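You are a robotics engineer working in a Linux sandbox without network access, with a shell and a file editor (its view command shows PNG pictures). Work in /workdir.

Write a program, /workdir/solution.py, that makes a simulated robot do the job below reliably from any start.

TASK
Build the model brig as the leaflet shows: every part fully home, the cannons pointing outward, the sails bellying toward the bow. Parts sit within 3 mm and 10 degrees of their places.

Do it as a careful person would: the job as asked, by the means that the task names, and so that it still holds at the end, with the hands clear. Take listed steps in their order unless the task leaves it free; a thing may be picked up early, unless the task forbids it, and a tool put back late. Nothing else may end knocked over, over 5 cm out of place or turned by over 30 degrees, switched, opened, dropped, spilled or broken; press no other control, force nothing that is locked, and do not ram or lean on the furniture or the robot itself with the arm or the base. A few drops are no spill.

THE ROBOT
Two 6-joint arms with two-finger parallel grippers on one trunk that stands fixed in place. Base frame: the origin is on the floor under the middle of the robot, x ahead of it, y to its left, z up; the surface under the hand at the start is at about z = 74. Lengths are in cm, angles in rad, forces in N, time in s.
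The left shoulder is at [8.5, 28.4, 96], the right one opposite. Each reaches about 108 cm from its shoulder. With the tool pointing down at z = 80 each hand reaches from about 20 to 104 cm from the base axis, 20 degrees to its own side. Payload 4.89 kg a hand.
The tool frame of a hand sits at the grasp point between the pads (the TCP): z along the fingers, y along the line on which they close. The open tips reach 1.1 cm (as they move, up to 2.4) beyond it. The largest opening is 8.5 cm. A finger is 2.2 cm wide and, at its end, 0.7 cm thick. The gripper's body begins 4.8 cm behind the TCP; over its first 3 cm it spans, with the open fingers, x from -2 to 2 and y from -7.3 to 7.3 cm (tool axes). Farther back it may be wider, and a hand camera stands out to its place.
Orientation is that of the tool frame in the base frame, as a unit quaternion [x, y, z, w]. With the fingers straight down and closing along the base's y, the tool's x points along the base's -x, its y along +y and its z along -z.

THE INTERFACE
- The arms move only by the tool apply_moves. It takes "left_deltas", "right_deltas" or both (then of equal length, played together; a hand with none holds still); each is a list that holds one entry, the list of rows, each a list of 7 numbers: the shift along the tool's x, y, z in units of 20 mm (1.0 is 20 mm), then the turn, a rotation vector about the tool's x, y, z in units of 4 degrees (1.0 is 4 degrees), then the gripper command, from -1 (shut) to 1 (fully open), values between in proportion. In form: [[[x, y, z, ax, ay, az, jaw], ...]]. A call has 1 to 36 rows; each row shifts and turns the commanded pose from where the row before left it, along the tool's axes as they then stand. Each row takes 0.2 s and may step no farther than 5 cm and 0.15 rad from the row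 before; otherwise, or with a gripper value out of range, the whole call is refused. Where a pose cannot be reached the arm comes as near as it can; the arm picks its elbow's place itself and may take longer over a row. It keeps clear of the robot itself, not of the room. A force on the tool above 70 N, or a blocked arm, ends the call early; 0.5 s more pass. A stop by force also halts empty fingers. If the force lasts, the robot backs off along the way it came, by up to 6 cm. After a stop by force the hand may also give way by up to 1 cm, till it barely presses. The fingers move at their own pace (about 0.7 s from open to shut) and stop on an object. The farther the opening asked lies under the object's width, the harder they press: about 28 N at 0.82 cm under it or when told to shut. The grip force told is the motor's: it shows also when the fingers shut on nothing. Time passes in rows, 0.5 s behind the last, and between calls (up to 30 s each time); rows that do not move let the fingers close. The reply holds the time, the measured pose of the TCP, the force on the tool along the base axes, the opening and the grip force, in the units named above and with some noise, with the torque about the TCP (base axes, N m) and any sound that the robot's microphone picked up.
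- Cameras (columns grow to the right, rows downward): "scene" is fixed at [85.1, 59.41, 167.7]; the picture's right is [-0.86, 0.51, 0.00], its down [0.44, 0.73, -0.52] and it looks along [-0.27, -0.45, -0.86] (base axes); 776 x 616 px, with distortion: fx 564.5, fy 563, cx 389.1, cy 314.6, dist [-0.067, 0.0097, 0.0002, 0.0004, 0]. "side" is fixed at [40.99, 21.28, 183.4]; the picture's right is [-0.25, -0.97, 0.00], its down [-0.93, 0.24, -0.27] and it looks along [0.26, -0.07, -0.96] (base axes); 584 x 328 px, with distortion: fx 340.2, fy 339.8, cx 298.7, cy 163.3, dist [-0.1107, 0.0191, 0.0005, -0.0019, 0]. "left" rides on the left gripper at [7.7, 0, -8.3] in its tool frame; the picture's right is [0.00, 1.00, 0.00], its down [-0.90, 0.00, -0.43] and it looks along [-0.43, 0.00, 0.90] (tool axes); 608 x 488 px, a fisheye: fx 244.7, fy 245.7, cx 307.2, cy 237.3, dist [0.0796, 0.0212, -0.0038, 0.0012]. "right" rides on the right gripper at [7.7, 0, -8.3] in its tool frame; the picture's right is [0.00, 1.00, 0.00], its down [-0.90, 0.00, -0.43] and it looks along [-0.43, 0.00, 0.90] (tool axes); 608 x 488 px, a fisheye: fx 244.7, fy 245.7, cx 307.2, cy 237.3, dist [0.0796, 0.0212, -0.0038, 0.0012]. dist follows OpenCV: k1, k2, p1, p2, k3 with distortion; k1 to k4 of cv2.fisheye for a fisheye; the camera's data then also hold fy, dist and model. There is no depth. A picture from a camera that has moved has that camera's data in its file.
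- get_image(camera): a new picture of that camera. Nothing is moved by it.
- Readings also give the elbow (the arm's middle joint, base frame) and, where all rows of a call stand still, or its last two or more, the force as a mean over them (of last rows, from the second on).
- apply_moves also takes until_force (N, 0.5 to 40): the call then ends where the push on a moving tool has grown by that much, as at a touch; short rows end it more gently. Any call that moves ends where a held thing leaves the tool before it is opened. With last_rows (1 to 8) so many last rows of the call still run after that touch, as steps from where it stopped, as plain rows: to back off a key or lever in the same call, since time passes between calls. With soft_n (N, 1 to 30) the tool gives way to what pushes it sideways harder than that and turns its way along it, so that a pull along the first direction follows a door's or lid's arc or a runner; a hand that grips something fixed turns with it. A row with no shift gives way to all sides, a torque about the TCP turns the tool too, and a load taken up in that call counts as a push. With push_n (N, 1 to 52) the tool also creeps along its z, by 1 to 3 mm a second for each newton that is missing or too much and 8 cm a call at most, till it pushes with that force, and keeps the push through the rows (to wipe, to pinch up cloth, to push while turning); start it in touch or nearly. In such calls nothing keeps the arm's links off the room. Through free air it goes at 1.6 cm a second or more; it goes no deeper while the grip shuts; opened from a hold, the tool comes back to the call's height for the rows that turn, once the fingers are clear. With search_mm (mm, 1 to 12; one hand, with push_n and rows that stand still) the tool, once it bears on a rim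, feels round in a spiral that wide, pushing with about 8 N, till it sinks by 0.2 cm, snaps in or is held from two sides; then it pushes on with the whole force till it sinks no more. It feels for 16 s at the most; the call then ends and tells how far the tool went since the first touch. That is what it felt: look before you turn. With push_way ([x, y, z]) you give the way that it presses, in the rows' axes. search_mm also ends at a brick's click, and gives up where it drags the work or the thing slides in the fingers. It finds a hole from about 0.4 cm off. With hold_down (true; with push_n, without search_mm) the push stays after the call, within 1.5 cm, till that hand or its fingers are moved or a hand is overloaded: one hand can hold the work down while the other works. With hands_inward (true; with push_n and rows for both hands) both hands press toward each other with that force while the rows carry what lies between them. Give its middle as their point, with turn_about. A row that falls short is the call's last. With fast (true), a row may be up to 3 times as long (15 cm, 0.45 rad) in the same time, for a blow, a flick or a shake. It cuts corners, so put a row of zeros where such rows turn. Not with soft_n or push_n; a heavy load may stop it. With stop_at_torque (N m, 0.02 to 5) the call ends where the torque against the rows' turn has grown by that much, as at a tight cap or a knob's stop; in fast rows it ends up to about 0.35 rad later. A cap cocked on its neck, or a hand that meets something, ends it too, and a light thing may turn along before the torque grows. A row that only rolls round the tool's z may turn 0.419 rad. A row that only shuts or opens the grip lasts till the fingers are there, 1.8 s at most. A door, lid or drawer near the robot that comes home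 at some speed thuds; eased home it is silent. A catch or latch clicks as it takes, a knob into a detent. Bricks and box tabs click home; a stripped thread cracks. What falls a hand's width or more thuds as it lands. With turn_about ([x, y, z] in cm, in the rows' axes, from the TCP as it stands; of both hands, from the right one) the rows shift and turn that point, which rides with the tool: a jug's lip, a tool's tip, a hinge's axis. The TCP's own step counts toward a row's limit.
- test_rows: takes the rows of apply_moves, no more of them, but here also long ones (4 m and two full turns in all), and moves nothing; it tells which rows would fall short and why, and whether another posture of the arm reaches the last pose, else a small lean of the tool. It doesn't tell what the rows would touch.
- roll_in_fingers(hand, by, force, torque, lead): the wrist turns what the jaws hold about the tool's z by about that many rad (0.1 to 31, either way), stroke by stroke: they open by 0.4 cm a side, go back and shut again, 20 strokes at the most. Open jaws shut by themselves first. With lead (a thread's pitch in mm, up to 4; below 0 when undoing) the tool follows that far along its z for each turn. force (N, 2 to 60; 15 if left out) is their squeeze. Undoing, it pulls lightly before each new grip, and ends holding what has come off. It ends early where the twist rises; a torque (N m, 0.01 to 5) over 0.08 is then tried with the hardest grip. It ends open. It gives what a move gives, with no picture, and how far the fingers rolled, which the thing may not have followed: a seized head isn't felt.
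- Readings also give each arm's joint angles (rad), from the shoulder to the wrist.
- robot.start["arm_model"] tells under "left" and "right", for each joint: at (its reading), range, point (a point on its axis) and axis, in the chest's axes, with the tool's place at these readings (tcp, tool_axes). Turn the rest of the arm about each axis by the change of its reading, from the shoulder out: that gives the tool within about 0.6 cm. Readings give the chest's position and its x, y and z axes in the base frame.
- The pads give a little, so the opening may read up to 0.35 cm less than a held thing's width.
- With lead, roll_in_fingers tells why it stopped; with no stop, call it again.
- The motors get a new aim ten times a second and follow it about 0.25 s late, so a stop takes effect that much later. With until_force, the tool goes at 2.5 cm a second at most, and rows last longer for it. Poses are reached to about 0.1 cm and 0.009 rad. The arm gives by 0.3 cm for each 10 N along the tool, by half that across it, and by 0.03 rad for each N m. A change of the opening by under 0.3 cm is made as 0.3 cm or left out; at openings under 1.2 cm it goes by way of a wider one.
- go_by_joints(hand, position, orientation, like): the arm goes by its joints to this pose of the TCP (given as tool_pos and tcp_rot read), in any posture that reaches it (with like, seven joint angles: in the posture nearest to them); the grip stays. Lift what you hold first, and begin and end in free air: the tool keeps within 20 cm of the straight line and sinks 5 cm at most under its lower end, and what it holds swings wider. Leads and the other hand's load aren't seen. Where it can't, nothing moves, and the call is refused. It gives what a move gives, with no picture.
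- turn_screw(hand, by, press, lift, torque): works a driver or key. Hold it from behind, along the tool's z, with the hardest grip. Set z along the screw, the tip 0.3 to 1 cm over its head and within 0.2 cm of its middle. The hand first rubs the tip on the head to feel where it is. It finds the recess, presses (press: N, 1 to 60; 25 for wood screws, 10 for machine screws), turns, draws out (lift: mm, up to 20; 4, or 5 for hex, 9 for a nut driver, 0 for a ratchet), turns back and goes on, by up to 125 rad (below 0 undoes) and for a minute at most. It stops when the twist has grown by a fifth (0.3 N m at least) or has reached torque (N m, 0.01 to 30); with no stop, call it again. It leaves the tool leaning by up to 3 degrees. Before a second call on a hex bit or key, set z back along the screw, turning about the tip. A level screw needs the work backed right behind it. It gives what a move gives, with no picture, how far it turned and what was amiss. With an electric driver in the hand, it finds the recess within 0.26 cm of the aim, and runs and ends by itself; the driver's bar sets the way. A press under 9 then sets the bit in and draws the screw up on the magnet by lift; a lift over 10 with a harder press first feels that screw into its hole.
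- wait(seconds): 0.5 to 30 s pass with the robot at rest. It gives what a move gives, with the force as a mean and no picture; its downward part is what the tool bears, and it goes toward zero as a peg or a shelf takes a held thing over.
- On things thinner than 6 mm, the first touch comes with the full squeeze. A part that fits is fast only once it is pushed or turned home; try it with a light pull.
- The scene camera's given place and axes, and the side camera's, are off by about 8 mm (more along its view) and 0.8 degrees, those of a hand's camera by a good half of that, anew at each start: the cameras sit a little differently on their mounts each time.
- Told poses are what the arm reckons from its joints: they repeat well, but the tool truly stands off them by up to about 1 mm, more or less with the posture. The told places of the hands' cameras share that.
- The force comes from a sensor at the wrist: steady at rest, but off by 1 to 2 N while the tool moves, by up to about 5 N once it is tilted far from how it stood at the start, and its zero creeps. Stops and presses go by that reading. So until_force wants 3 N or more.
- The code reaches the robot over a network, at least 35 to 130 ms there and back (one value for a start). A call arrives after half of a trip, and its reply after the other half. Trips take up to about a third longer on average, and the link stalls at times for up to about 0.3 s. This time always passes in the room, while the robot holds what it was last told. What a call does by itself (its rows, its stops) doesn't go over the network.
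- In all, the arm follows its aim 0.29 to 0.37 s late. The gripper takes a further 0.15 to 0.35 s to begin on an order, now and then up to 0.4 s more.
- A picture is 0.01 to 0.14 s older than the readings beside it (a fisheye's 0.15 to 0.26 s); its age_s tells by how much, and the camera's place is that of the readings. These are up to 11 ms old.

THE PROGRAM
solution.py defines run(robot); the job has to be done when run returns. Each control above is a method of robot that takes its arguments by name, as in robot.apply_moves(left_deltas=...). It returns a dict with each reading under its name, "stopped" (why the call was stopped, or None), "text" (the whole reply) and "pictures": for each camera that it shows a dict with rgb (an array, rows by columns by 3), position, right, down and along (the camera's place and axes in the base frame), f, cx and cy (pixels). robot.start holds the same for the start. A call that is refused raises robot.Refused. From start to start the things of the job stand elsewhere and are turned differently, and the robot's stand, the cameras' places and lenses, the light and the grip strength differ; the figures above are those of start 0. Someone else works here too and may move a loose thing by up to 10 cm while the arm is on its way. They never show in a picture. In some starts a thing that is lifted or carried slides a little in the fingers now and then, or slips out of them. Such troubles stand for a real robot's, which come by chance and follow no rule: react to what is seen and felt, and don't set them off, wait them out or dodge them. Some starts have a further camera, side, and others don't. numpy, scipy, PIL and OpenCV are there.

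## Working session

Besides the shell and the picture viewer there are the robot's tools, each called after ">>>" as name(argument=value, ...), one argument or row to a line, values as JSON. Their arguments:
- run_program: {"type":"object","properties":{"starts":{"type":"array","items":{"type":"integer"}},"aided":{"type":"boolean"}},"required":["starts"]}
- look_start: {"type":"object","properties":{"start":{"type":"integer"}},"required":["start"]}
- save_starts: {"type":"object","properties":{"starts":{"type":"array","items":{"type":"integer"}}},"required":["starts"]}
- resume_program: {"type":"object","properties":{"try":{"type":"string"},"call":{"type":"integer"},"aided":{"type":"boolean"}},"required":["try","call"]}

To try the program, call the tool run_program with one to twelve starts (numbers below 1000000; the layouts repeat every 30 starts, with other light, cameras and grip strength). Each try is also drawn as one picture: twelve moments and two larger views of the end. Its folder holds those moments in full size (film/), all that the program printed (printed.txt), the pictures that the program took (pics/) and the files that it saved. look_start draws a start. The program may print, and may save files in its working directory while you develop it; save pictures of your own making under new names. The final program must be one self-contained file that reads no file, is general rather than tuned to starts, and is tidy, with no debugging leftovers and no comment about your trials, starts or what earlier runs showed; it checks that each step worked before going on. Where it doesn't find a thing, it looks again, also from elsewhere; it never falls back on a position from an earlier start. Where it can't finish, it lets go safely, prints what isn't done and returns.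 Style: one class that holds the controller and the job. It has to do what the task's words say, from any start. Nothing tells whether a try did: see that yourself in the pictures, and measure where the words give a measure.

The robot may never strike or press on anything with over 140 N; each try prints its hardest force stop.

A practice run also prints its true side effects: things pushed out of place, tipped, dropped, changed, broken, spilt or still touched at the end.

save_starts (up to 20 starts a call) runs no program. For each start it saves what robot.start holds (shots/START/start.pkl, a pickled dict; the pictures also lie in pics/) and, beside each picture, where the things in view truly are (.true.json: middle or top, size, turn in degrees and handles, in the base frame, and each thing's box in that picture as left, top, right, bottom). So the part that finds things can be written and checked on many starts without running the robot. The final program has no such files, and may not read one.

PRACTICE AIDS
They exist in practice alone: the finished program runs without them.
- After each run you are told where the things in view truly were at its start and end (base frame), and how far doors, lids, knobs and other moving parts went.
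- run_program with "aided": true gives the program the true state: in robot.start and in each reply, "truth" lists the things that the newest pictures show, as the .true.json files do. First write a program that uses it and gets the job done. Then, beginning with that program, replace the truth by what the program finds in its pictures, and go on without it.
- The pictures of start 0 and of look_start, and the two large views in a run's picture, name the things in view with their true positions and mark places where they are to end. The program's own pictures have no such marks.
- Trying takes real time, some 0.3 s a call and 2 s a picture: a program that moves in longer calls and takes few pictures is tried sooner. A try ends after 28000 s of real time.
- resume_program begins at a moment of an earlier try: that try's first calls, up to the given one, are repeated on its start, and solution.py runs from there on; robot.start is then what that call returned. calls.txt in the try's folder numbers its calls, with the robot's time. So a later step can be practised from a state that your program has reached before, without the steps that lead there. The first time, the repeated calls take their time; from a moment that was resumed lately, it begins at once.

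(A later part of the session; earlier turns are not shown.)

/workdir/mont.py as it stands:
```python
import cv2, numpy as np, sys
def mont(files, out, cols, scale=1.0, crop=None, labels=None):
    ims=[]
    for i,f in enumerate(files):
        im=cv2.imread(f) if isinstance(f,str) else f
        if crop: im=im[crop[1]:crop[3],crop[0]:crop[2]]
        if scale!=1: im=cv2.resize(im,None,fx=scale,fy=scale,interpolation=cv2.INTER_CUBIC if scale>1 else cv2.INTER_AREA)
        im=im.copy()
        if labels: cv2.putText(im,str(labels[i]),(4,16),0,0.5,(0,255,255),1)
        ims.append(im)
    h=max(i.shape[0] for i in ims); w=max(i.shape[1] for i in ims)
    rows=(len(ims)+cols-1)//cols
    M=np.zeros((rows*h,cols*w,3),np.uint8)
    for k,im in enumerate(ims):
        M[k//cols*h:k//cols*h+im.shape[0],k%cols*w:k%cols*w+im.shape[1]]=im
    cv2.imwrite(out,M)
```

View /workdir/v/m1.png

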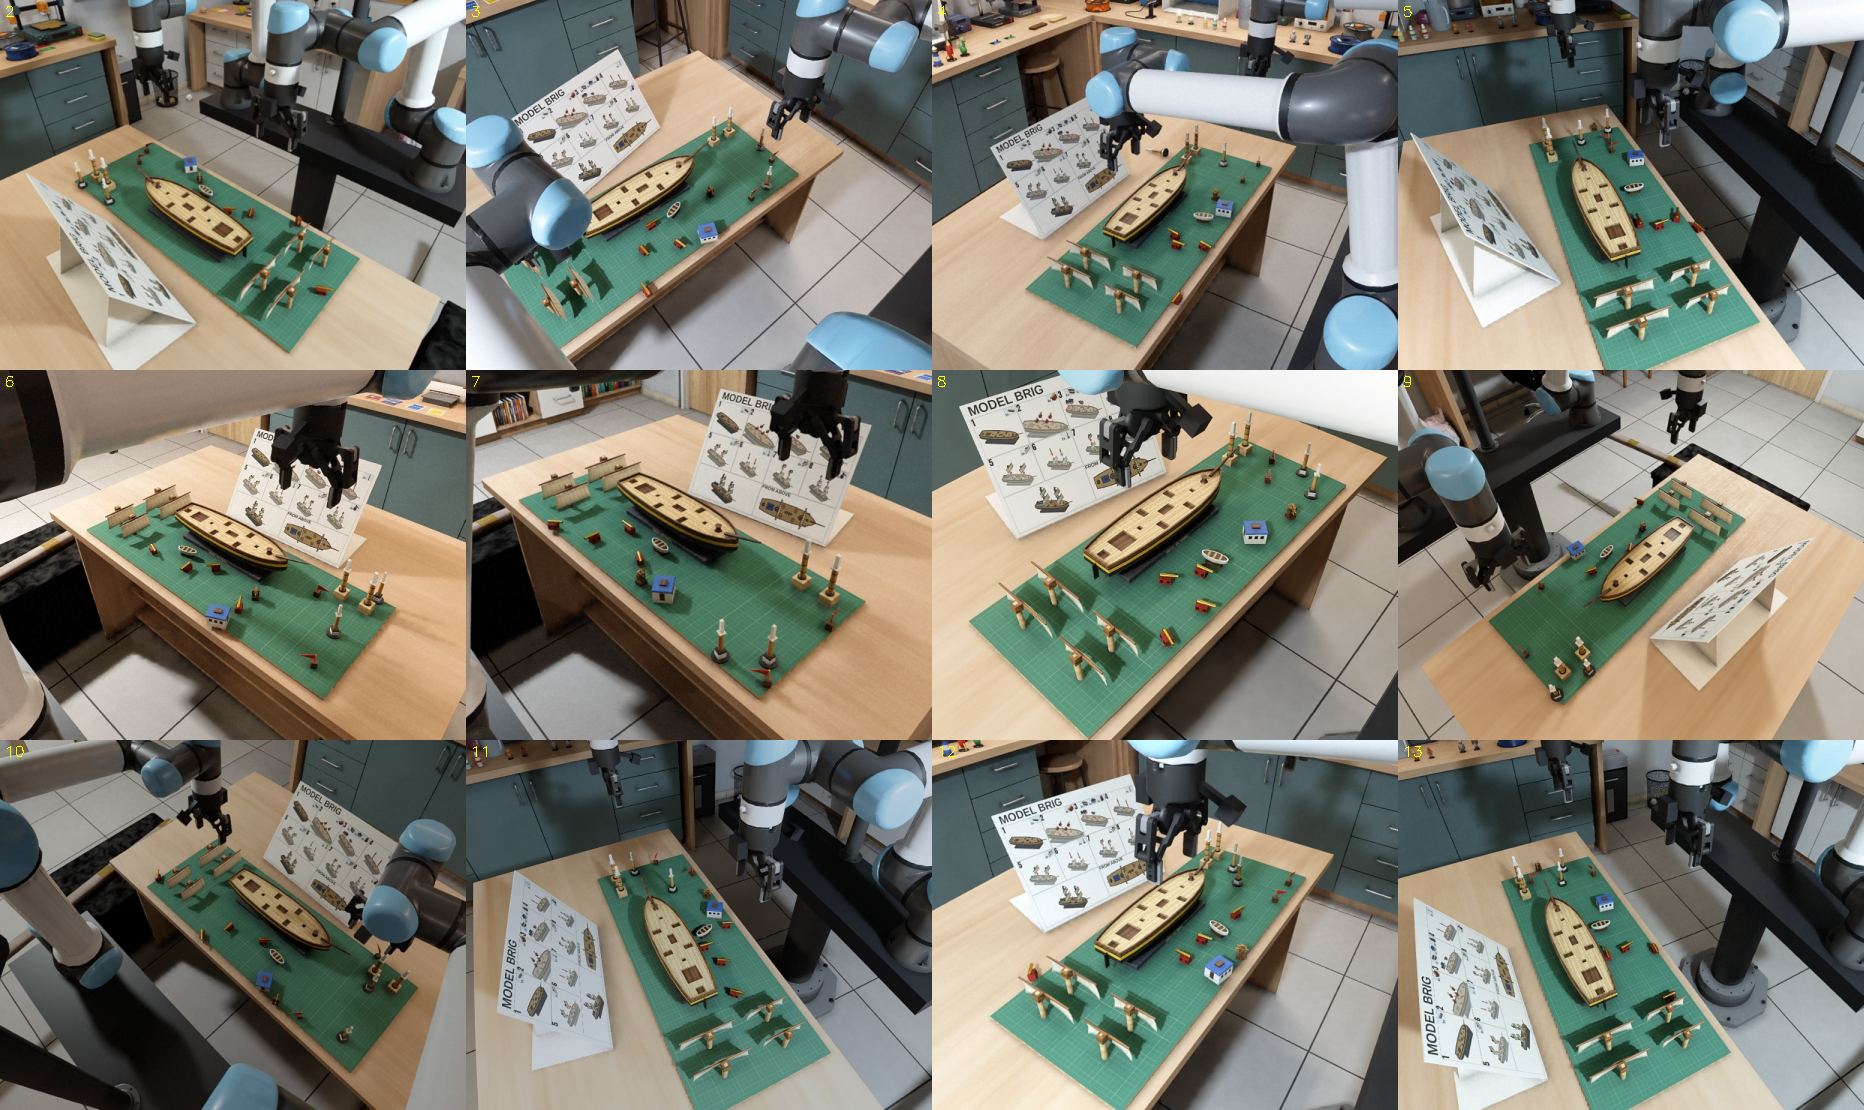

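```bash
cd /workdir; python3 - <<'E'
import json,glob,collections
for s in range(40):
    T={}
    for c in ['scene','left','right','side']:
        try: d=json.load(open(f'/workdir/shots/{s}/pics/000_{c}.true.json'))
        except: print(s,'no',c); continue
        for t in d['things']:
            T[(t['name'],tuple(t['centre']))]=t
    for k,t in T.items():
        if t['tilt']>3 or (abs(t['foot_top_z'][0]-74.8)>0.05 and 'sail' not in t['name']): print(s,t)
    if s>=30: print(s,len(T),' '.join(f"{k[0].split()[-1][:4]}({k[1][0]:.0f},{k[1][1]:.0f},{t['yaw']:.0f})" for k,t in sorted(T.items())))
E
python3 -c "
from mont import *
mont([f'shots/{i}/pics/000_scene.png' for i in [8]],'v/m1.png',1,2.4)
mont([f'shots/{i}/pics/000_scene.png' for i in [7]],'v/m2.png',1,2.4)
"
```

```text
3 {'name': 'ship cannon', 'centre': [57.1, 25.8, 75.3], 'size': [1.6, 4.2, 2.5], 'yaw': 89.0, 'tilt': 0, 'foot_top_z': [74.0, 76.5], 'box': [247, 109, 258, 117]}
4 {'name': 'ship cannon', 'centre': [46.9, 32.2, 75.3], 'size': [1.6, 4.2, 2.5], 'yaw': 180.0, 'tilt': 0, 'foot_top_z': [74.0, 76.5], 'box': [187, 247, 204, 256]}
4 {'name': 'topmast', 'centre': [89.6, -27.7, 75.0], 'size': [3.4, 3.4, 9.5], 'yaw': -93.0, 'tilt': 99, 'foot_top_z': [72.6, 77.4], 'box': [378, 84, 390, 110]}
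5 {'name': 'ship cannon', 'centre': [41.6, 9.6, 75.3], 'size': [1.6, 4.2, 2.5], 'yaw': -169.0, 'tilt': 0, 'foot_top_z': [74.0, 76.5], 'box': [230, 127, 240, 134]}
5 {'name': 'ship helm', 'centre': [51.4, -52.8, 74.9], 'size': [1.8, 2.8, 4.1], 'yaw': -103.0, 'tilt': 90, 'foot_top_z': [74.0, 75.8], 'box': [360, 205, 368, 215]}
12 {'name': 'ship cannon', 'centre': [83.9, 35.4, 75.4], 'size': [1.6, 4.2, 2.5], 'yaw': 49.0, 'tilt': 21, 'foot_top_z': [73.5, 77.3], 'box': [316, 263, 329, 271]}
14 {'name': 'ship cannon', 'centre': [46.7, 14.0, 75.3], 'size': [1.6, 4.2, 2.5], 'yaw': 9.0, 'tilt': 0, 'foot_top_z': [74.0, 76.5], 'box': [276, 193, 286, 199]}
14 {'name': 'pennant', 'centre': [85.0, -22.0, 74.7], 'size': [4.0, 1.4, 4.0], 'yaw': 66.0, 'tilt': 90, 'foot_top_z': [74.0, 75.4], 'box': [370, 97, 378, 108]}
15 {'name': 'ship cannon', 'centre': [69.9, 46.0, 74.8], 'size': [1.6, 4.2, 2.5], 'yaw': -114.0, 'tilt': 90, 'foot_top_z': [74.0, 75.6]}
17 {'name': 'ship cannon', 'centre': [46.0, 7.4, 74.8], 'size': [1.6, 4.2, 2.5], 'yaw': -172.0, 'tilt': 90, 'foot_top_z': [74.0, 75.6], 'box': [302, 205, 315, 214]}
20 {'name': 'topmast', 'centre': [83.7, -9.3, 75.0], 'size': [3.4, 3.4, 9.5], 'yaw': 94.0, 'tilt': 99, 'foot_top_z': [72.6, 77.4], 'box': [187, 150, 210, 174]}
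21 {'name': 'ship cannon', 'centre': [61.5, 59.1, 75.3], 'size': [1.6, 4.2, 2.5], 'yaw': -3.0, 'tilt': 0, 'foot_top_z': [74.0, 76.5], 'box': [447, 212, 460, 219]}
23 {'name': 'ship helm', 'centre': [59.6, -52.7, 74.9], 'size': [1.8, 2.8, 4.1], 'yaw': 135.0, 'tilt': 90, 'foot_top_z': [74.0, 75.8], 'box': [417, 137, 428, 149]}
24 {'name': 'ship cannon', 'centre': [76.0, 49.7, 75.3], 'size': [1.6, 4.2, 2.5], 'yaw': -68.0, 'tilt': 0, 'foot_top_z': [74.0, 76.5], 'box': [127, 136, 137, 148]}
25 {'name': 'ship cannon', 'centre': [37.0, -8.6, 75.3], 'size': [1.6, 4.2, 2.5], 'yaw': 0.0, 'tilt': 0, 'foot_top_z': [74.0, 76.5], 'box': [316, 115, 325, 126]}
26 {'name': 'ship cannon', 'centre': [64.6, 44.4, 75.3], 'size': [1.6, 4.2, 2.5], 'yaw': -48.0, 'tilt': 0, 'foot_top_z': [74.0, 76.5], 'box': [387, 117, 397, 123]}
28 {'name': 'ship cannon', 'centre': [52.5, -8.2, 75.9], 'size': [1.6, 4.2, 2.5], 'yaw': 123.0, 'tilt': 24, 'foot_top_z': [73.9, 78.0], 'box': [256, 195, 263, 206]}
30 16 hous(55,-9,99) sail(57,39,-90) sail(57,46,-90) penn(55,-16,10) boat(59,2,12) cann(51,6,43) cann(56,14,-81) cann(57,8,-139) cann(70,52,135) helm(49,1,16) mast(76,-29,-90) mast(76,-22,-90) topm(49,-16,10) topm(82,-14,167) sail(73,39,-90) sail(73,46,-90)
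31 16 hous(54,-4,-61) sail(52,39,-90) sail(52,46,-90) penn(67,-20,126) boat(52,6,-84) cann(44,-4,-17) cann(44,25,111) cann(55,8,-178) cann(56,14,97) helm(54,-11,-110) mast(71,-29,-90) mast(71,-22,-90) topm(47,-28,122) topm(60,-34,150) sail(68,39,-90) sail(68,46,-90)
32 16 hous(50,-25,-126) sail(57,24,-90) sail(57,31,-90) penn(53,-45,-177) boat(57,-11,87) cann(49,19,118) cann(56,6,118) cann(58,1,-144) cann(64,36,-153) helm(54,-17,130) mast(76,-44,-90) mast(76,-37,-90) topm(80,-31,75) topm(81,-45,157) sail(73,24,-90) sail(73,31,-90)
33 {'name': 'ship cannon', 'centre': [57.1, 25.8, 75.3], 'size': [1.6, 4.2, 2.5], 'yaw': 89.0, 'tilt': 0, 'foot_top_z': [74.0, 76.5]}
33 16 hous(59,3,-114) sail(67,39,-90) sail(67,46,-90) penn(67,-32,-89) boat(71,6,-72) cann(57,26,89) cann(61,11,-80) cann(66,20,-88) cann(72,13,-2) helm(70,-7,-98) mast(86,-29,-90) mast(86,-22,-90) topm(61,-23,127) topm(74,-33,-80) sail(83,39,-90) sail(83,46,-90)
34 {'name': 'ship cannon', 'centre': [46.9, 32.2, 75.3], 'size': [1.6, 4.2, 2.5], 'yaw': 180.0, 'tilt': 0, 'foot_top_z': [74.0, 76.5], 'box': [235, 216, 245, 222]}
34 {'name': 'topmast', 'centre': [89.6, -27.7, 75.0], 'size': [3.4, 3.4, 9.5], 'yaw': -93.0, 'tilt': 99, 'foot_top_z': [72.6, 77.4], 'box': [308, 62, 321, 80]}
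34 16 hous(52,-7,14) sail(57,34,-90) sail(57,41,-90) penn(52,-36,108) boat(55,0,-160) cann(47,32,180) cann(49,12,-102) cann(56,15,-88) cann(60,12,82) helm(57,-12,-93) mast(76,-34,-90) mast(76,-27,-90) topm(64,-32,-19) topm(90,-28,-93) sail(73,34,-90) sail(73,41,-90)
35 {'name': 'ship cannon', 'centre': [41.6, 9.6, 75.3], 'size': [1.6, 4.2, 2.5], 'yaw': -169.0, 'tilt': 0, 'foot_top_z': [74.0, 76.5], 'box': [234, 243, 245, 252]}
35 {'name': 'ship helm', 'centre': [51.4, -52.8, 74.9], 'size': [1.8, 2.8, 4.1], 'yaw': -103.0, 'tilt': 90, 'foot_top_z': [74.0, 75.8], 'box': [350, 126, 361, 135]}
35 16 hous(46,-25,-11) sail(52,24,-90) sail(52,31,-90) penn(50,-34,-166) boat(52,-11,177) cann(42,10,-169) cann(45,3,-29) cann(51,5,-88) cann(56,2,-6) helm(51,-53,-103) mast(71,-44,-90) mast(71,-37,-90) topm(48,-47,-143) topm(59,-43,-144) sail(68,24,-90) sail(68,31,-90)
36 16 hous(54,-20,116) sail(62,24,-90) sail(62,31,-90) penn(77,-34,-85) boat(66,4,-75) cann(60,12,-20) cann(60,-21,122) cann(61,-1,-81) cann(66,-6,-131) helm(66,-21,126) mast(81,-44,-90) mast(81,-37,-90) topm(69,-42,-136) topm(86,-45,3) sail(78,24,-90) sail(78,31,-90)
37 16 hous(53,-10,-140) sail(57,34,-90) sail(57,41,-90) penn(71,-38,8) boat(62,3,-96) cann(49,28,39) cann(52,17,-88) cann(55,2,-29) cann(61,15,-180) helm(51,-3,91) mast(76,-34,-90) mast(76,-27,-90) topm(50,-29,-18) topm(55,-36,-4) sail(73,34,-90) sail(73,41,-90)
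38 16 hous(55,-2,42) sail(57,39,-90) sail(57,46,-90) penn(63,-20,127) boat(56,10,-166) cann(50,21,-71) cann(50,32,-113) cann(56,14,-81) cann(60,21,-57) helm(52,-14,-118) mast(76,-29,-90) mast(76,-22,-90) topm(53,-24,-153) topm(59,-31,110) sail(73,39,-90) sail(73,46,-90)
39 16 hous(59,-10,82) sail(67,29,-90) sail(67,36,-90) penn(74,-43,-171) boat(66,-4,-84) cann(58,22,-72) cann(68,-12,-23) cann(71,3,36) cann(72,9,-173) helm(68,13,-2) mast(86,-39,-90) mast(86,-32,-90) topm(89,-44,-25) topm(90,-34,-179) sail(83,29,-90) sail(83,36,-90)
```

View /workdir/v/m1.png

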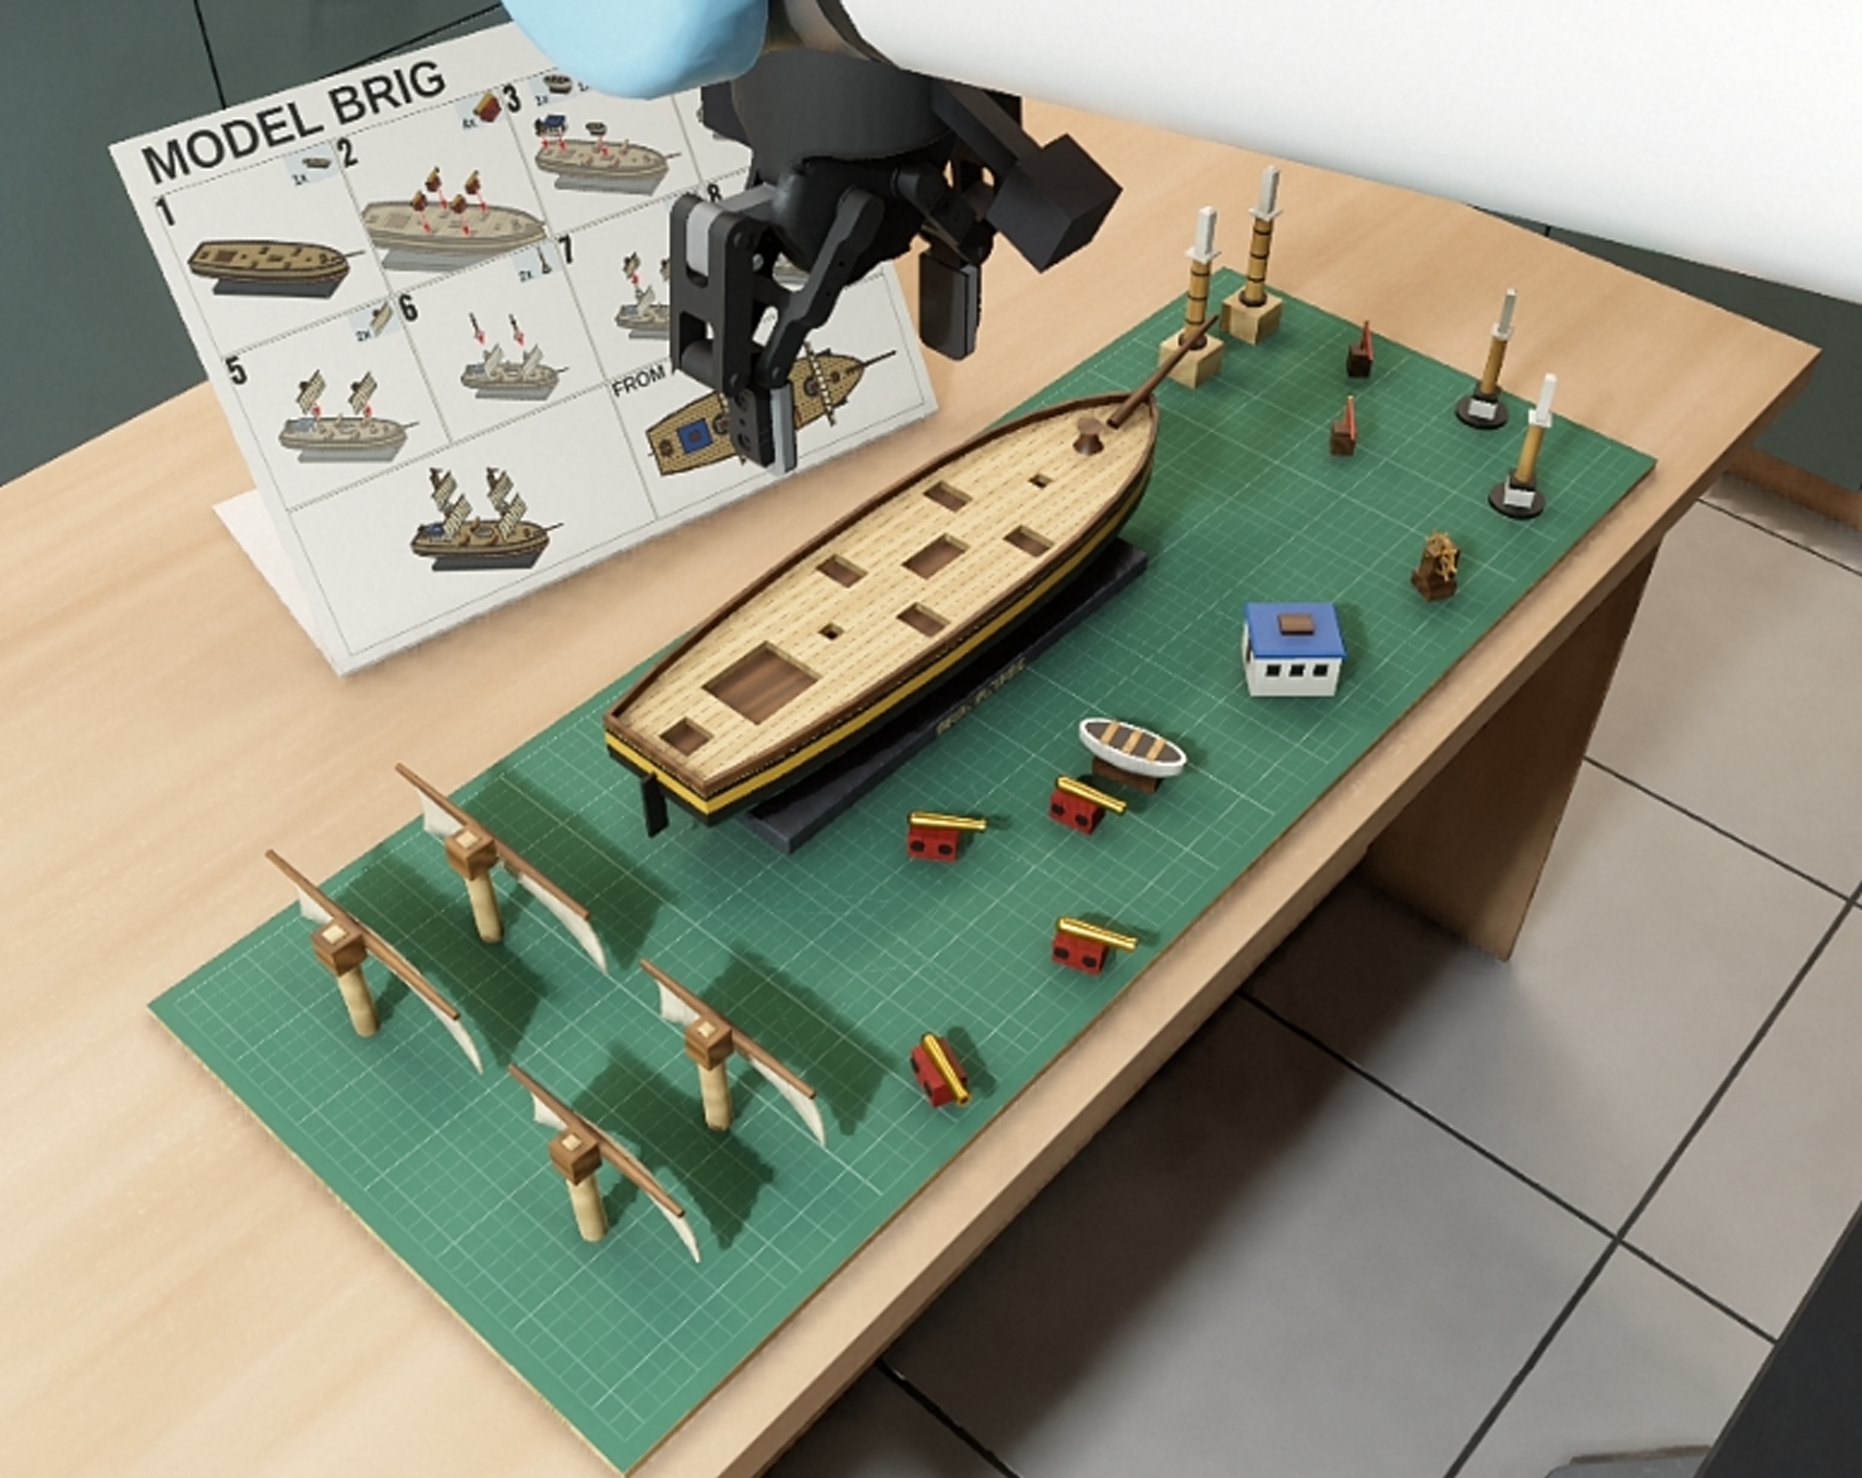

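```bash
cd /workdir; cat > devbase.py <<'E'
import numpy as np, cv2, pickle, time, json, os
from scipy.spatial.transform import Rotation as Rot

def down(yaw_deg):
    return Rot.from_euler('z',yaw_deg,degrees=True).as_matrix() @ np.diag([-1.,1,-1])

class Dev:
    def __init__(s, robot):
        s.r=robot; s.last=robot.start; s.jaw={'left':1.,'right':1.}; s.n=0; s.shots=[]
    def pose(s,h):
        return np.array(s.last[h+'_tool_pos']), Rot.from_quat(s.last[h+'_tcp_rot']).as_matrix()
    def rows(s,p0,R0,p1,R1,jaw,step=4.0,turn=0.14):
        rv=Rot.from_matrix(R0.T@R1).as_rotvec()
        n=max(1,int(np.ceil(max(np.linalg.norm(p1-p0)/step,np.linalg.norm(rv)/turn))))
        out=[];R=R0
        for i in range(n):
            out.append(list(R.T@(p1-p0)/n/2)+list(rv/n/np.radians(4))+[jaw])
            R=R@Rot.from_rotvec(rv/n).as_matrix()
        return [[float(x) for x in r] for r in out]
    def go(s,h,p,R=None,jaw=None,step=4.0,**kw):
        p0,R0=s.pose(h)
        if R is None: R=R0
        if jaw is not None: s.jaw[h]=jaw
        rows=s.rows(p0,R0,np.array(p,float),R,s.jaw[h],step)
        t=time.time()
        for i in range(0,len(rows),36):
            s.last=s.r.apply_moves(**{h+'_deltas':[rows[i:i+36]]},**kw)
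        q,Q=s.pose(h)
        print('go',h,np.round(p,2),'err',np.round(q-p,2),np.round(Rot.from_matrix(Q@R.T).as_rotvec(),4),'F',s.last[h+'_contact_force'],'w',s.last[h+'_grip_width'],'stop',s.last['stopped'],'clk',s.last['clock'],'real %.1f'%(time.time()-t),list(s.last.get('pictures',{}).keys()))
    def shot(s,cam,tag=''):
        t=time.time()
        r=s.r.get_image(camera=cam)
        pic=dict(r['pictures'][cam])
        pic['reply']={k:v for k,v in r.items() if k!='pictures'}
        pic['last']={k:v for k,v in s.last.items() if k not in('pictures','arm_model')}
        pic['cam']=cam;pic['tag']=tag
        s.shots.append(pic)
        print('shot',len(s.shots)-1,cam,tag,'real %.1f'%(time.time()-t))
        return pic
    def save(s):
        pickle.dump(s.shots,open('shots.pkl','wb'))
    def look(s,h,target,dist,az,el,tag=''):
        """camera looks at target from azimuth az (direction of view), el degrees below horizontal"""
        a,e=np.radians(az),np.radians(el)
        al=np.array([np.cos(a)*np.cos(e),np.sin(a)*np.cos(e),-np.sin(e)])
        ri=np.array([-np.sin(a),np.cos(a),0]); dn=np.cross(al,ri)
        C=np.array([[0,1,0],[-0.902,0,-0.431],[-0.431,0,0.902]]).T
        R=np.c_[ri,dn,al]@C.T
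        R=Rot.from_matrix(R).as_matrix()
        p=np.array(target)-al*dist-R@np.array([7.7,0,-8.3])
        s.go(h,p,R); return s.shot(h,tag)
E
cat devbase.py > solution.py; cat >> solution.py <<'E'
def run(robot):
    d=Dev(robot)
    print(os.getcwd(), os.listdir('.'), os.path.exists('/workdir/devbase.py'), os.cpu_count(), cv2.__version__, np.__version__)
    print([a for a in dir(robot) if not a.startswith('_')])
    d.go('left',[45,45,112],down(0))
    print(d.last['text']); print(d.last.keys())
    p=d.shot('right'); print(p['reply'])
    d.go('right',[62,10,108],down(0))
    d.look('right',[92,12,86],32,0,35,'leaflet')
    d.look('right',[92,2,90],20,0,35,'leaflet')
    d.look('right',[92,14,90],20,0,35,'leaflet')
    d.look('right',[92,24,90],20,0,35,'leaflet')
    d.shot('scene'); d.shot('side')
    d.go('right',[68,10,100],down(0)); d.shot('right')
    d.go('right',[68,0,92],down(0)); d.shot('right')
    d.go('right',[68,18,92],down(0)); d.shot('right')
    d.save()
E
```

```text
(no output)
```

>>> run_program(
  starts=[0],
  aided=true,
)

```text
start 0: the program ran to its end; ended at 18 s after 19 calls; force stops 0; side effects: none; picture: runs/004_start0/film.png
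truly, at the start (base frame, cm): ship cannon middle [70.0, 51.7, 76.1], turned 135.0 degrees; ship cannon middle [51.2, 6.3, 76.1], turned 43.0 degrees; ship cannon middle [57.2, 8.3, 76.1], turned -139.0 degrees; ship cannon middle [55.7, 14.4, 76.1], turned -81.0 degrees; deck house middle [55.4, -9.2, 76.7], turned 99.0 degrees; ship boat middle [58.7, 1.5, 76.0], turned 12.0 degrees; ship helm middle [48.9, 1.1, 76.8], turned 16.0 degrees; thick mast middle [76.0, -22.0, 80.9], turned -90.0 degrees; wide sail middle [73.0, 46.2, 78.9], turned -90.0 degrees; topmast middle [81.9, -14.5, 79.5], turned 167.0 degrees; narrow sail middle [57.0, 46.2, 79.1], turned -90.0 degrees; pennant middle [54.8, -16.3, 76.8], turned 10.0 degrees; thick mast middle [76.0, -29.0, 80.9], turned -90.0 degrees; wide sail middle [73.0, 38.7, 78.9], turned -90.0 degrees; topmast middle [48.6, -16.5, 79.5], turned 10.0 degrees; narrow sail middle [57.0, 38.7, 79.1], turned -90.0 degrees
truly, at the end (base frame, cm): ship cannon middle [70.0, 51.7, 76.1], turned 135.0 degrees; ship cannon middle [51.2, 6.3, 76.1], turned 43.0 degrees; ship cannon middle [57.2, 8.3, 76.1], turned -139.0 degrees; ship cannon middle [55.7, 14.4, 76.1], turned -81.0 degrees; deck house middle [55.4, -9.2, 76.7], turned 99.0 degrees; ship boat middle [58.7, 1.5, 76.0], turned 12.0 degrees; ship helm middle [48.9, 1.1, 76.8], turned 16.0 degrees; thick mast middle [76.0, -22.0, 80.9], turned -90.0 degrees; wide sail middle [73.0, 46.2, 78.9], turned -90.0 degrees; topmast middle [81.9, -14.5, 79.5], turned 167.0 degrees; narrow sail middle [57.0, 46.2, 79.1], turned -90.0 degrees; pennant middle [54.8, -16.3, 76.8], turned 10.0 degrees; thick mast middle [76.0, -29.0, 80.9], turned -90.0 degrees; wide sail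 middle [73.0, 38.7, 78.9], turned -90.0 degrees; topmast middle [48.6, -16.5, 79.5], turned 10.0 degrees; narrow sail middle [57.0, 38.7, 79.1], turned -90.0 degrees
 'yaw': 16.0, 'tilt': 0, 'foot_top_z': [74.8, 78.9]}, {'name': 'thick mast', 'centre': [76.0, -22.0, 80.9], 'size': [1.9, 1.9, 12.2], 'yaw': -90.0, 'tilt': 0, 'foot_top_z': [74.8, 87.0]}, {'name': 'wide sail', 'centre': [73.0, 46.2, 78.9], 'size': [3.4, 14.5, 5.6], 'yaw': -90.0, 'tilt': 2, 'foot_top_z': [76.0, 81.7]}, {'name': 'topmast', 'centre': [81.9, -14.5, 79.5], 'size': [3.4, 3.4, 9.5], 'yaw': 167.0, 'tilt': 0, 'foot_top_z': [74.8, 84.3]}, {'name': 'narrow sail', 'centre': [57.0, 46.2, 79.1], 'size': [3.2, 11.0, 5.2], 'yaw': -90.0, 'tilt': 2, 'foot_top_z': [76.4, 81.8]}, {'name': 'pennant', 'centre': [54.8, -16.3, 76.8], 'size': [4.0, 1.4, 4.0], 'yaw': 10.0, 'tilt': 0, 'foot_top_z': [74.8, 78.8]}, {'name': 'thick mast', 'centre': [76.0, -29.0, 80.9], 'size': [1.9, 1.9, 12.2], 'yaw': -90.0, 'tilt': 0, 'foot_top_z': [74.8, 87.0]}, {'name': 'wide sail', 'centre': [73.0, 38.7, 78.9], 'size': [3.4, 14.5, 5.6], 'yaw': -90.0, 'tilt': 2, 'foot_top_z': [76.0, 81.8]}, {'name': 'topmast', 'centre': [48.6, -16.5, 79.5], 'size': [3.4, 3.4, 9.5], 'yaw': 10.0, 'tilt': 0, 'foot_top_z': [74.8, 84.3]}, {'name': 'narrow sail', 'centre': [57.0, 38.7, 79.1], 'size': [3.2, 11.0, 5.2], 'yaw': -90.0, 'tilt': 2, 'foot_top_z': [76.4, 81.8]}]}
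go right [ 62  10 108] err [ 0.03 -0.07  0.11] [0. 0. 0.] F [-0.1, 0.0, 0.1] w 8.53 stop None clk 4.2 real 1.6 []
go right [ 76.57  12.   100.91] err [-0.03  0.05 -0.  ] [ 0.     -0.0015  0.    ] F [2.1, 0.3, -0.4] w 8.53 stop None clk 6.9 real 1.6 []
shot 1 right leaflet real 2.1
go right [86.4   2.   98.03] err [-0.    0.05 -0.03] [0.     0.0004 0.    ] F [2.5, 0.4, 0.0] w 8.53 stop None clk 8.6 real 1.0 []
shot 2 right leaflet real 1.2
go right [86.4  14.   98.03] err [-0.02  0.03 -0.06] [-0.0019  0.0004 -0.0005] F [2.8, 0.3, 0.3] w 8.53 stop None clk 10.3 real 1.0 []
shot 3 right leaflet real 1.1
go right [86.4  24.   98.03] err [-0.17 -7.91 -0.  ] [ 0.0082 -0.0034  0.0001] F [2.5, 0.2, 0.4] w 8.53 stop None clk 11.8 real 0.8 []
shot 4 right leaflet real 1.2
shot 5 scene  real 1.8
shot 6 side  real 0.7
go right [ 68  10 100] err [-0.04 -0.05 -0.08] [-0.006 -0.006  0.002] F [0.3, 0.4, -0.3] w 8.53 stop None clk 14.1 real 1.3 []
shot 7 right  real 1.2
go right [68  0 92] err [-0.02  0.04  0.08] [0.002 0.006 0.002] F [-0.2, 0.7, 0.4] w 8.53 stop None clk 15.8 real 1.0 []
shot 8 right  real 1.1
go right [68 18 92] err [ 0.   -0.05 -0.09] [0.002 0.002 0.002] F [0.3, -0.1, -0.3] w 8.53 stop None clk 18.0 real 1.3 []
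shot 9 right  real 1.9
```

```bash
cd /workdir; ls -R runs/004_start0 | head -60; cut -c1-700 runs/004_start0/printed.txt | head -50; cat runs/004_start0/calls.txt | cut -c1-200
```

```text
runs/004_start0:
calls.txt
film
film.png
pics
printed.txt
shots.pkl
solution.py

runs/004_start0/film:
00_0s.png
01_0s.png
02_7s.png
03_7s.png
04_12s.png
05_12s.png
06_12s.png
07_12s.png
08_18s.png
09_18s.png
10_18s.png
11_18s.png

runs/004_start0/pics:
000_left.json
000_left.png
000_right.json
000_right.png
000_scene.json
000_scene.png
000_side.json
000_side.png
002_right.json
002_right.png
006_right.json
006_right.png
008_right.json
008_right.png
010_right.json
010_right.png
012_right.json
012_right.png
014_scene.json
014_scene.png
015_side.json
015_side.png
017_right.json
017_right.png
019_right.json
019_right.png
022_right.json
022_right.png
/workdir/runs/004_start0 ['.link', 'solution.py', 'printed.txt', 'pics'] True 2 4.12.0 2.3.5
['Refused', 'start']
go left [ 45  45 112] err [-0.01  0.03  0.02] [-0.004 -0.002  0.   ] F [0.3, 0.3, -0.1] w 8.53 stop None clk 1.4 real 0.9 []
clock: 1.4
left_tool_pos: [44.99, 45.03, 112.02]
left_tcp_rot: [0.0, 1.0, -0.002, 0.001]
left_contact_force: [0.3, 0.3, -0.1]
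left_wrist_torque: [-0.04, 0.03, 0.01]
left_grip_width: 8.53
left_grip_force: 0.0
left_joint angles: [-0.429, -0.298, 0.0, 1.88, 1.581, 1.567, -0.429]
left_elbow: [-5.11, 36.22, 136.59]
right_tool_pos: [55.39, -8.68, 108.27]
right_tcp_rot: [0.0, 1.0, 0.0, 0.0]
right_contact_force: [-0.2, -0.1, 0.1]
right_wrist_torque: [0.03, -0.03, 0.0]
right_grip_width: 8.53
right_grip_force: 0.1
right_joint angles: [0.367, 0.218, 0.0, 1.482, 1.7, 1.571, 0.367]
right_elbow: [14.3, -38.09, 137.5]
left joints allow a turn about the tool's z of: [2.618, -3.491]
chest position: [0.01, 0.0, 96.01]
chest axes: [[1.0, 0.0001, 0.0], [-0.0001, 1.0, 0.0], [0.0, 0.0, 1.0]]
dict_keys(['stopped', 'text', 'clock', 'left_tool_pos', 'left_tcp_rot', 'left_contact_force', 'left_wrist_torque', 'left_grip_width', 'left_grip_force', 'left_joint angles', 'left_elbow', 'right_tool_pos', 'right_tcp_rot', 'right_contact_force', 'right_wrist_torque', 'right_grip_width', 'right_grip_force', 'right_joint angles', 'right_elbow', "left joints allow a turn about the tool's z of", 'chest position', 'chest axes', 'truth', 'pictures'])
shot 0 right  real 1.1
{'stopped': None, 'text': 'taken', 'taken': '', 'truth': [{'name': 'ship cannon', 'centre': [70.0, 51.7, 76.1], 'size': [1.6, 4.2, 2.5], 'yaw': 135.0, 'tilt': 0, 'foot_top_z': [74.8, 77.3]}, {'name': 'ship cannon', 'centre': [51.2, 6.3, 76.1], 'size': [1.6, 4.2, 2.5], 'yaw': 43.0, 'tilt': 0, 'foot_top_z': [74.8, 77.3]}, {'name': 'ship cannon', 'centre': [57.2, 8.3, 76.1], 'size': [1.6, 4.2, 2.5], 'yaw': -139.0, 'tilt': 0, 'foot_top_z': [74.8, 77.3]}, {'name': 'ship cannon', 'centre': [55.7, 14.4, 76.1], 'size': [1.6, 4.2, 2.5], 'yaw': -81.0, 'tilt': 0, 'foot_top_z': [74.8, 77.3]}, {'name': 'deck house', 'centre': [55.4, -9.2, 76.7], 'size': [5.0, 4.2, 3.8], 'yaw': 99.0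, 'tilt': 0, 'foot_top_
go right [ 62  10 108] err [ 0.03 -0.07  0.11] [0. 0. 0.] F [-0.1, 0.0, 0.1] w 8.53 stop None clk 4.2 real 1.6 []
go right [ 76.57  12.   100.91] err [-0.03  0.05 -0.  ] [ 0.     -0.0015  0.    ] F [2.1, 0.3, -0.4] w 8.53 stop None clk 6.9 real 1.6 []
shot 1 right leaflet real 2.1
go right [86.4   2.   98.03] err [-0.    0.05 -0.03] [0.     0.0004 0.    ] F [2.5, 0.4, 0.0] w 8.53 stop None clk 8.6 real 1.0 []
shot 2 right leaflet real 1.2
go right [86.4  14.   98.03] err [-0.02  0.03 -0.06] [-0.0019  0.0004 -0.0005] F [2.8, 0.3, 0.3] w 8.53 stop None clk 10.3 real 1.0 []
shot 3 right leaflet real 1.1
go right [86.4  24.   98.03] err [-0.17 -7.91 -0.  ] [ 0.0082 -0.0034  0.0001] F [2.5, 0.2, 0.4] w 8.53 stop None clk 11.8 real 0.8 []
shot 4 right leaflet real 1.2
shot 5 scene  real 1.8
shot 6 side  real 0.7
go right [ 68  10 100] err [-0.04 -0.05 -0.08] [-0.006 -0.006  0.002] F [0.3, 0.4, -0.3] w 8.53 stop None clk 14.1 real 1.3 []
shot 7 right  real 1.2
go right [68  0 92] err [-0.02  0.04  0.08] [0.002 0.006 0.002] F [-0.2, 0.7, 0.4] w 8.53 stop None clk 15.8 real 1.0 []
shot 8 right  real 1.1
go right [68 18 92] err [ 0.   -0.05 -0.09] [0.002 0.002 0.002] F [0.3, -0.1, -0.3] w 8.53 stop None clk 18.0 real 1.3 []
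shot 9 right  real 1.9
1 1.4 s apply_moves
2 1.5 s get_image
3 4.2 s apply_moves
4 6.9 s apply_moves
5 7.0 s get_image
6 8.6 s apply_moves
7 8.8 s get_image
8 10.3 s apply_moves
9 10.4 s get_image
10 11.8 s apply_moves
11 11.9 s get_image
12 12.0 s get_image
13 12.2 s get_image
14 14.1 s apply_moves
15 14.2 s get_image
16 15.8 s apply_moves
17 15.9 s get_image
18 18.0 s apply_moves
19 18.1 s get_image
```

View /workdir/runs/004_start0/film.png

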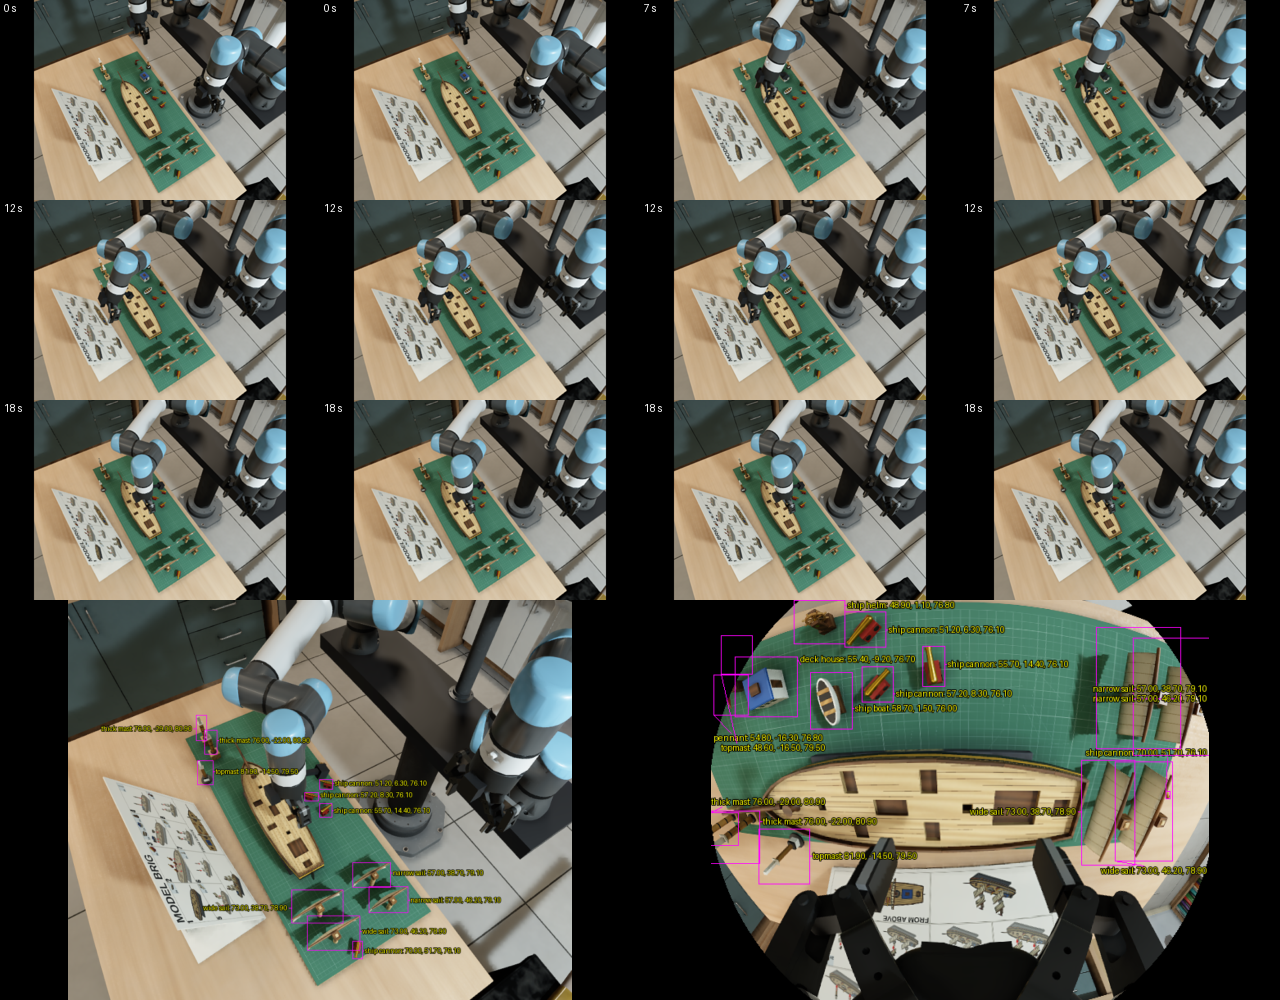

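```bash
cd /workdir; python3 -c "
from mont import *
ims=[cv2.rotate(cv2.imread(f'runs/004_start0/pics/{i:03d}_right.png'),cv2.ROTATE_180) for i in [8,10]]
mont(ims,'v/m1.png',2,1.6)
ims=[cv2.imread(f'runs/004_start0/pics/{i:03d}_right.png') for i in [19,22]]
mont(ims,'v/m2.png',2,1.6)
"
```

```text
(no output)
```

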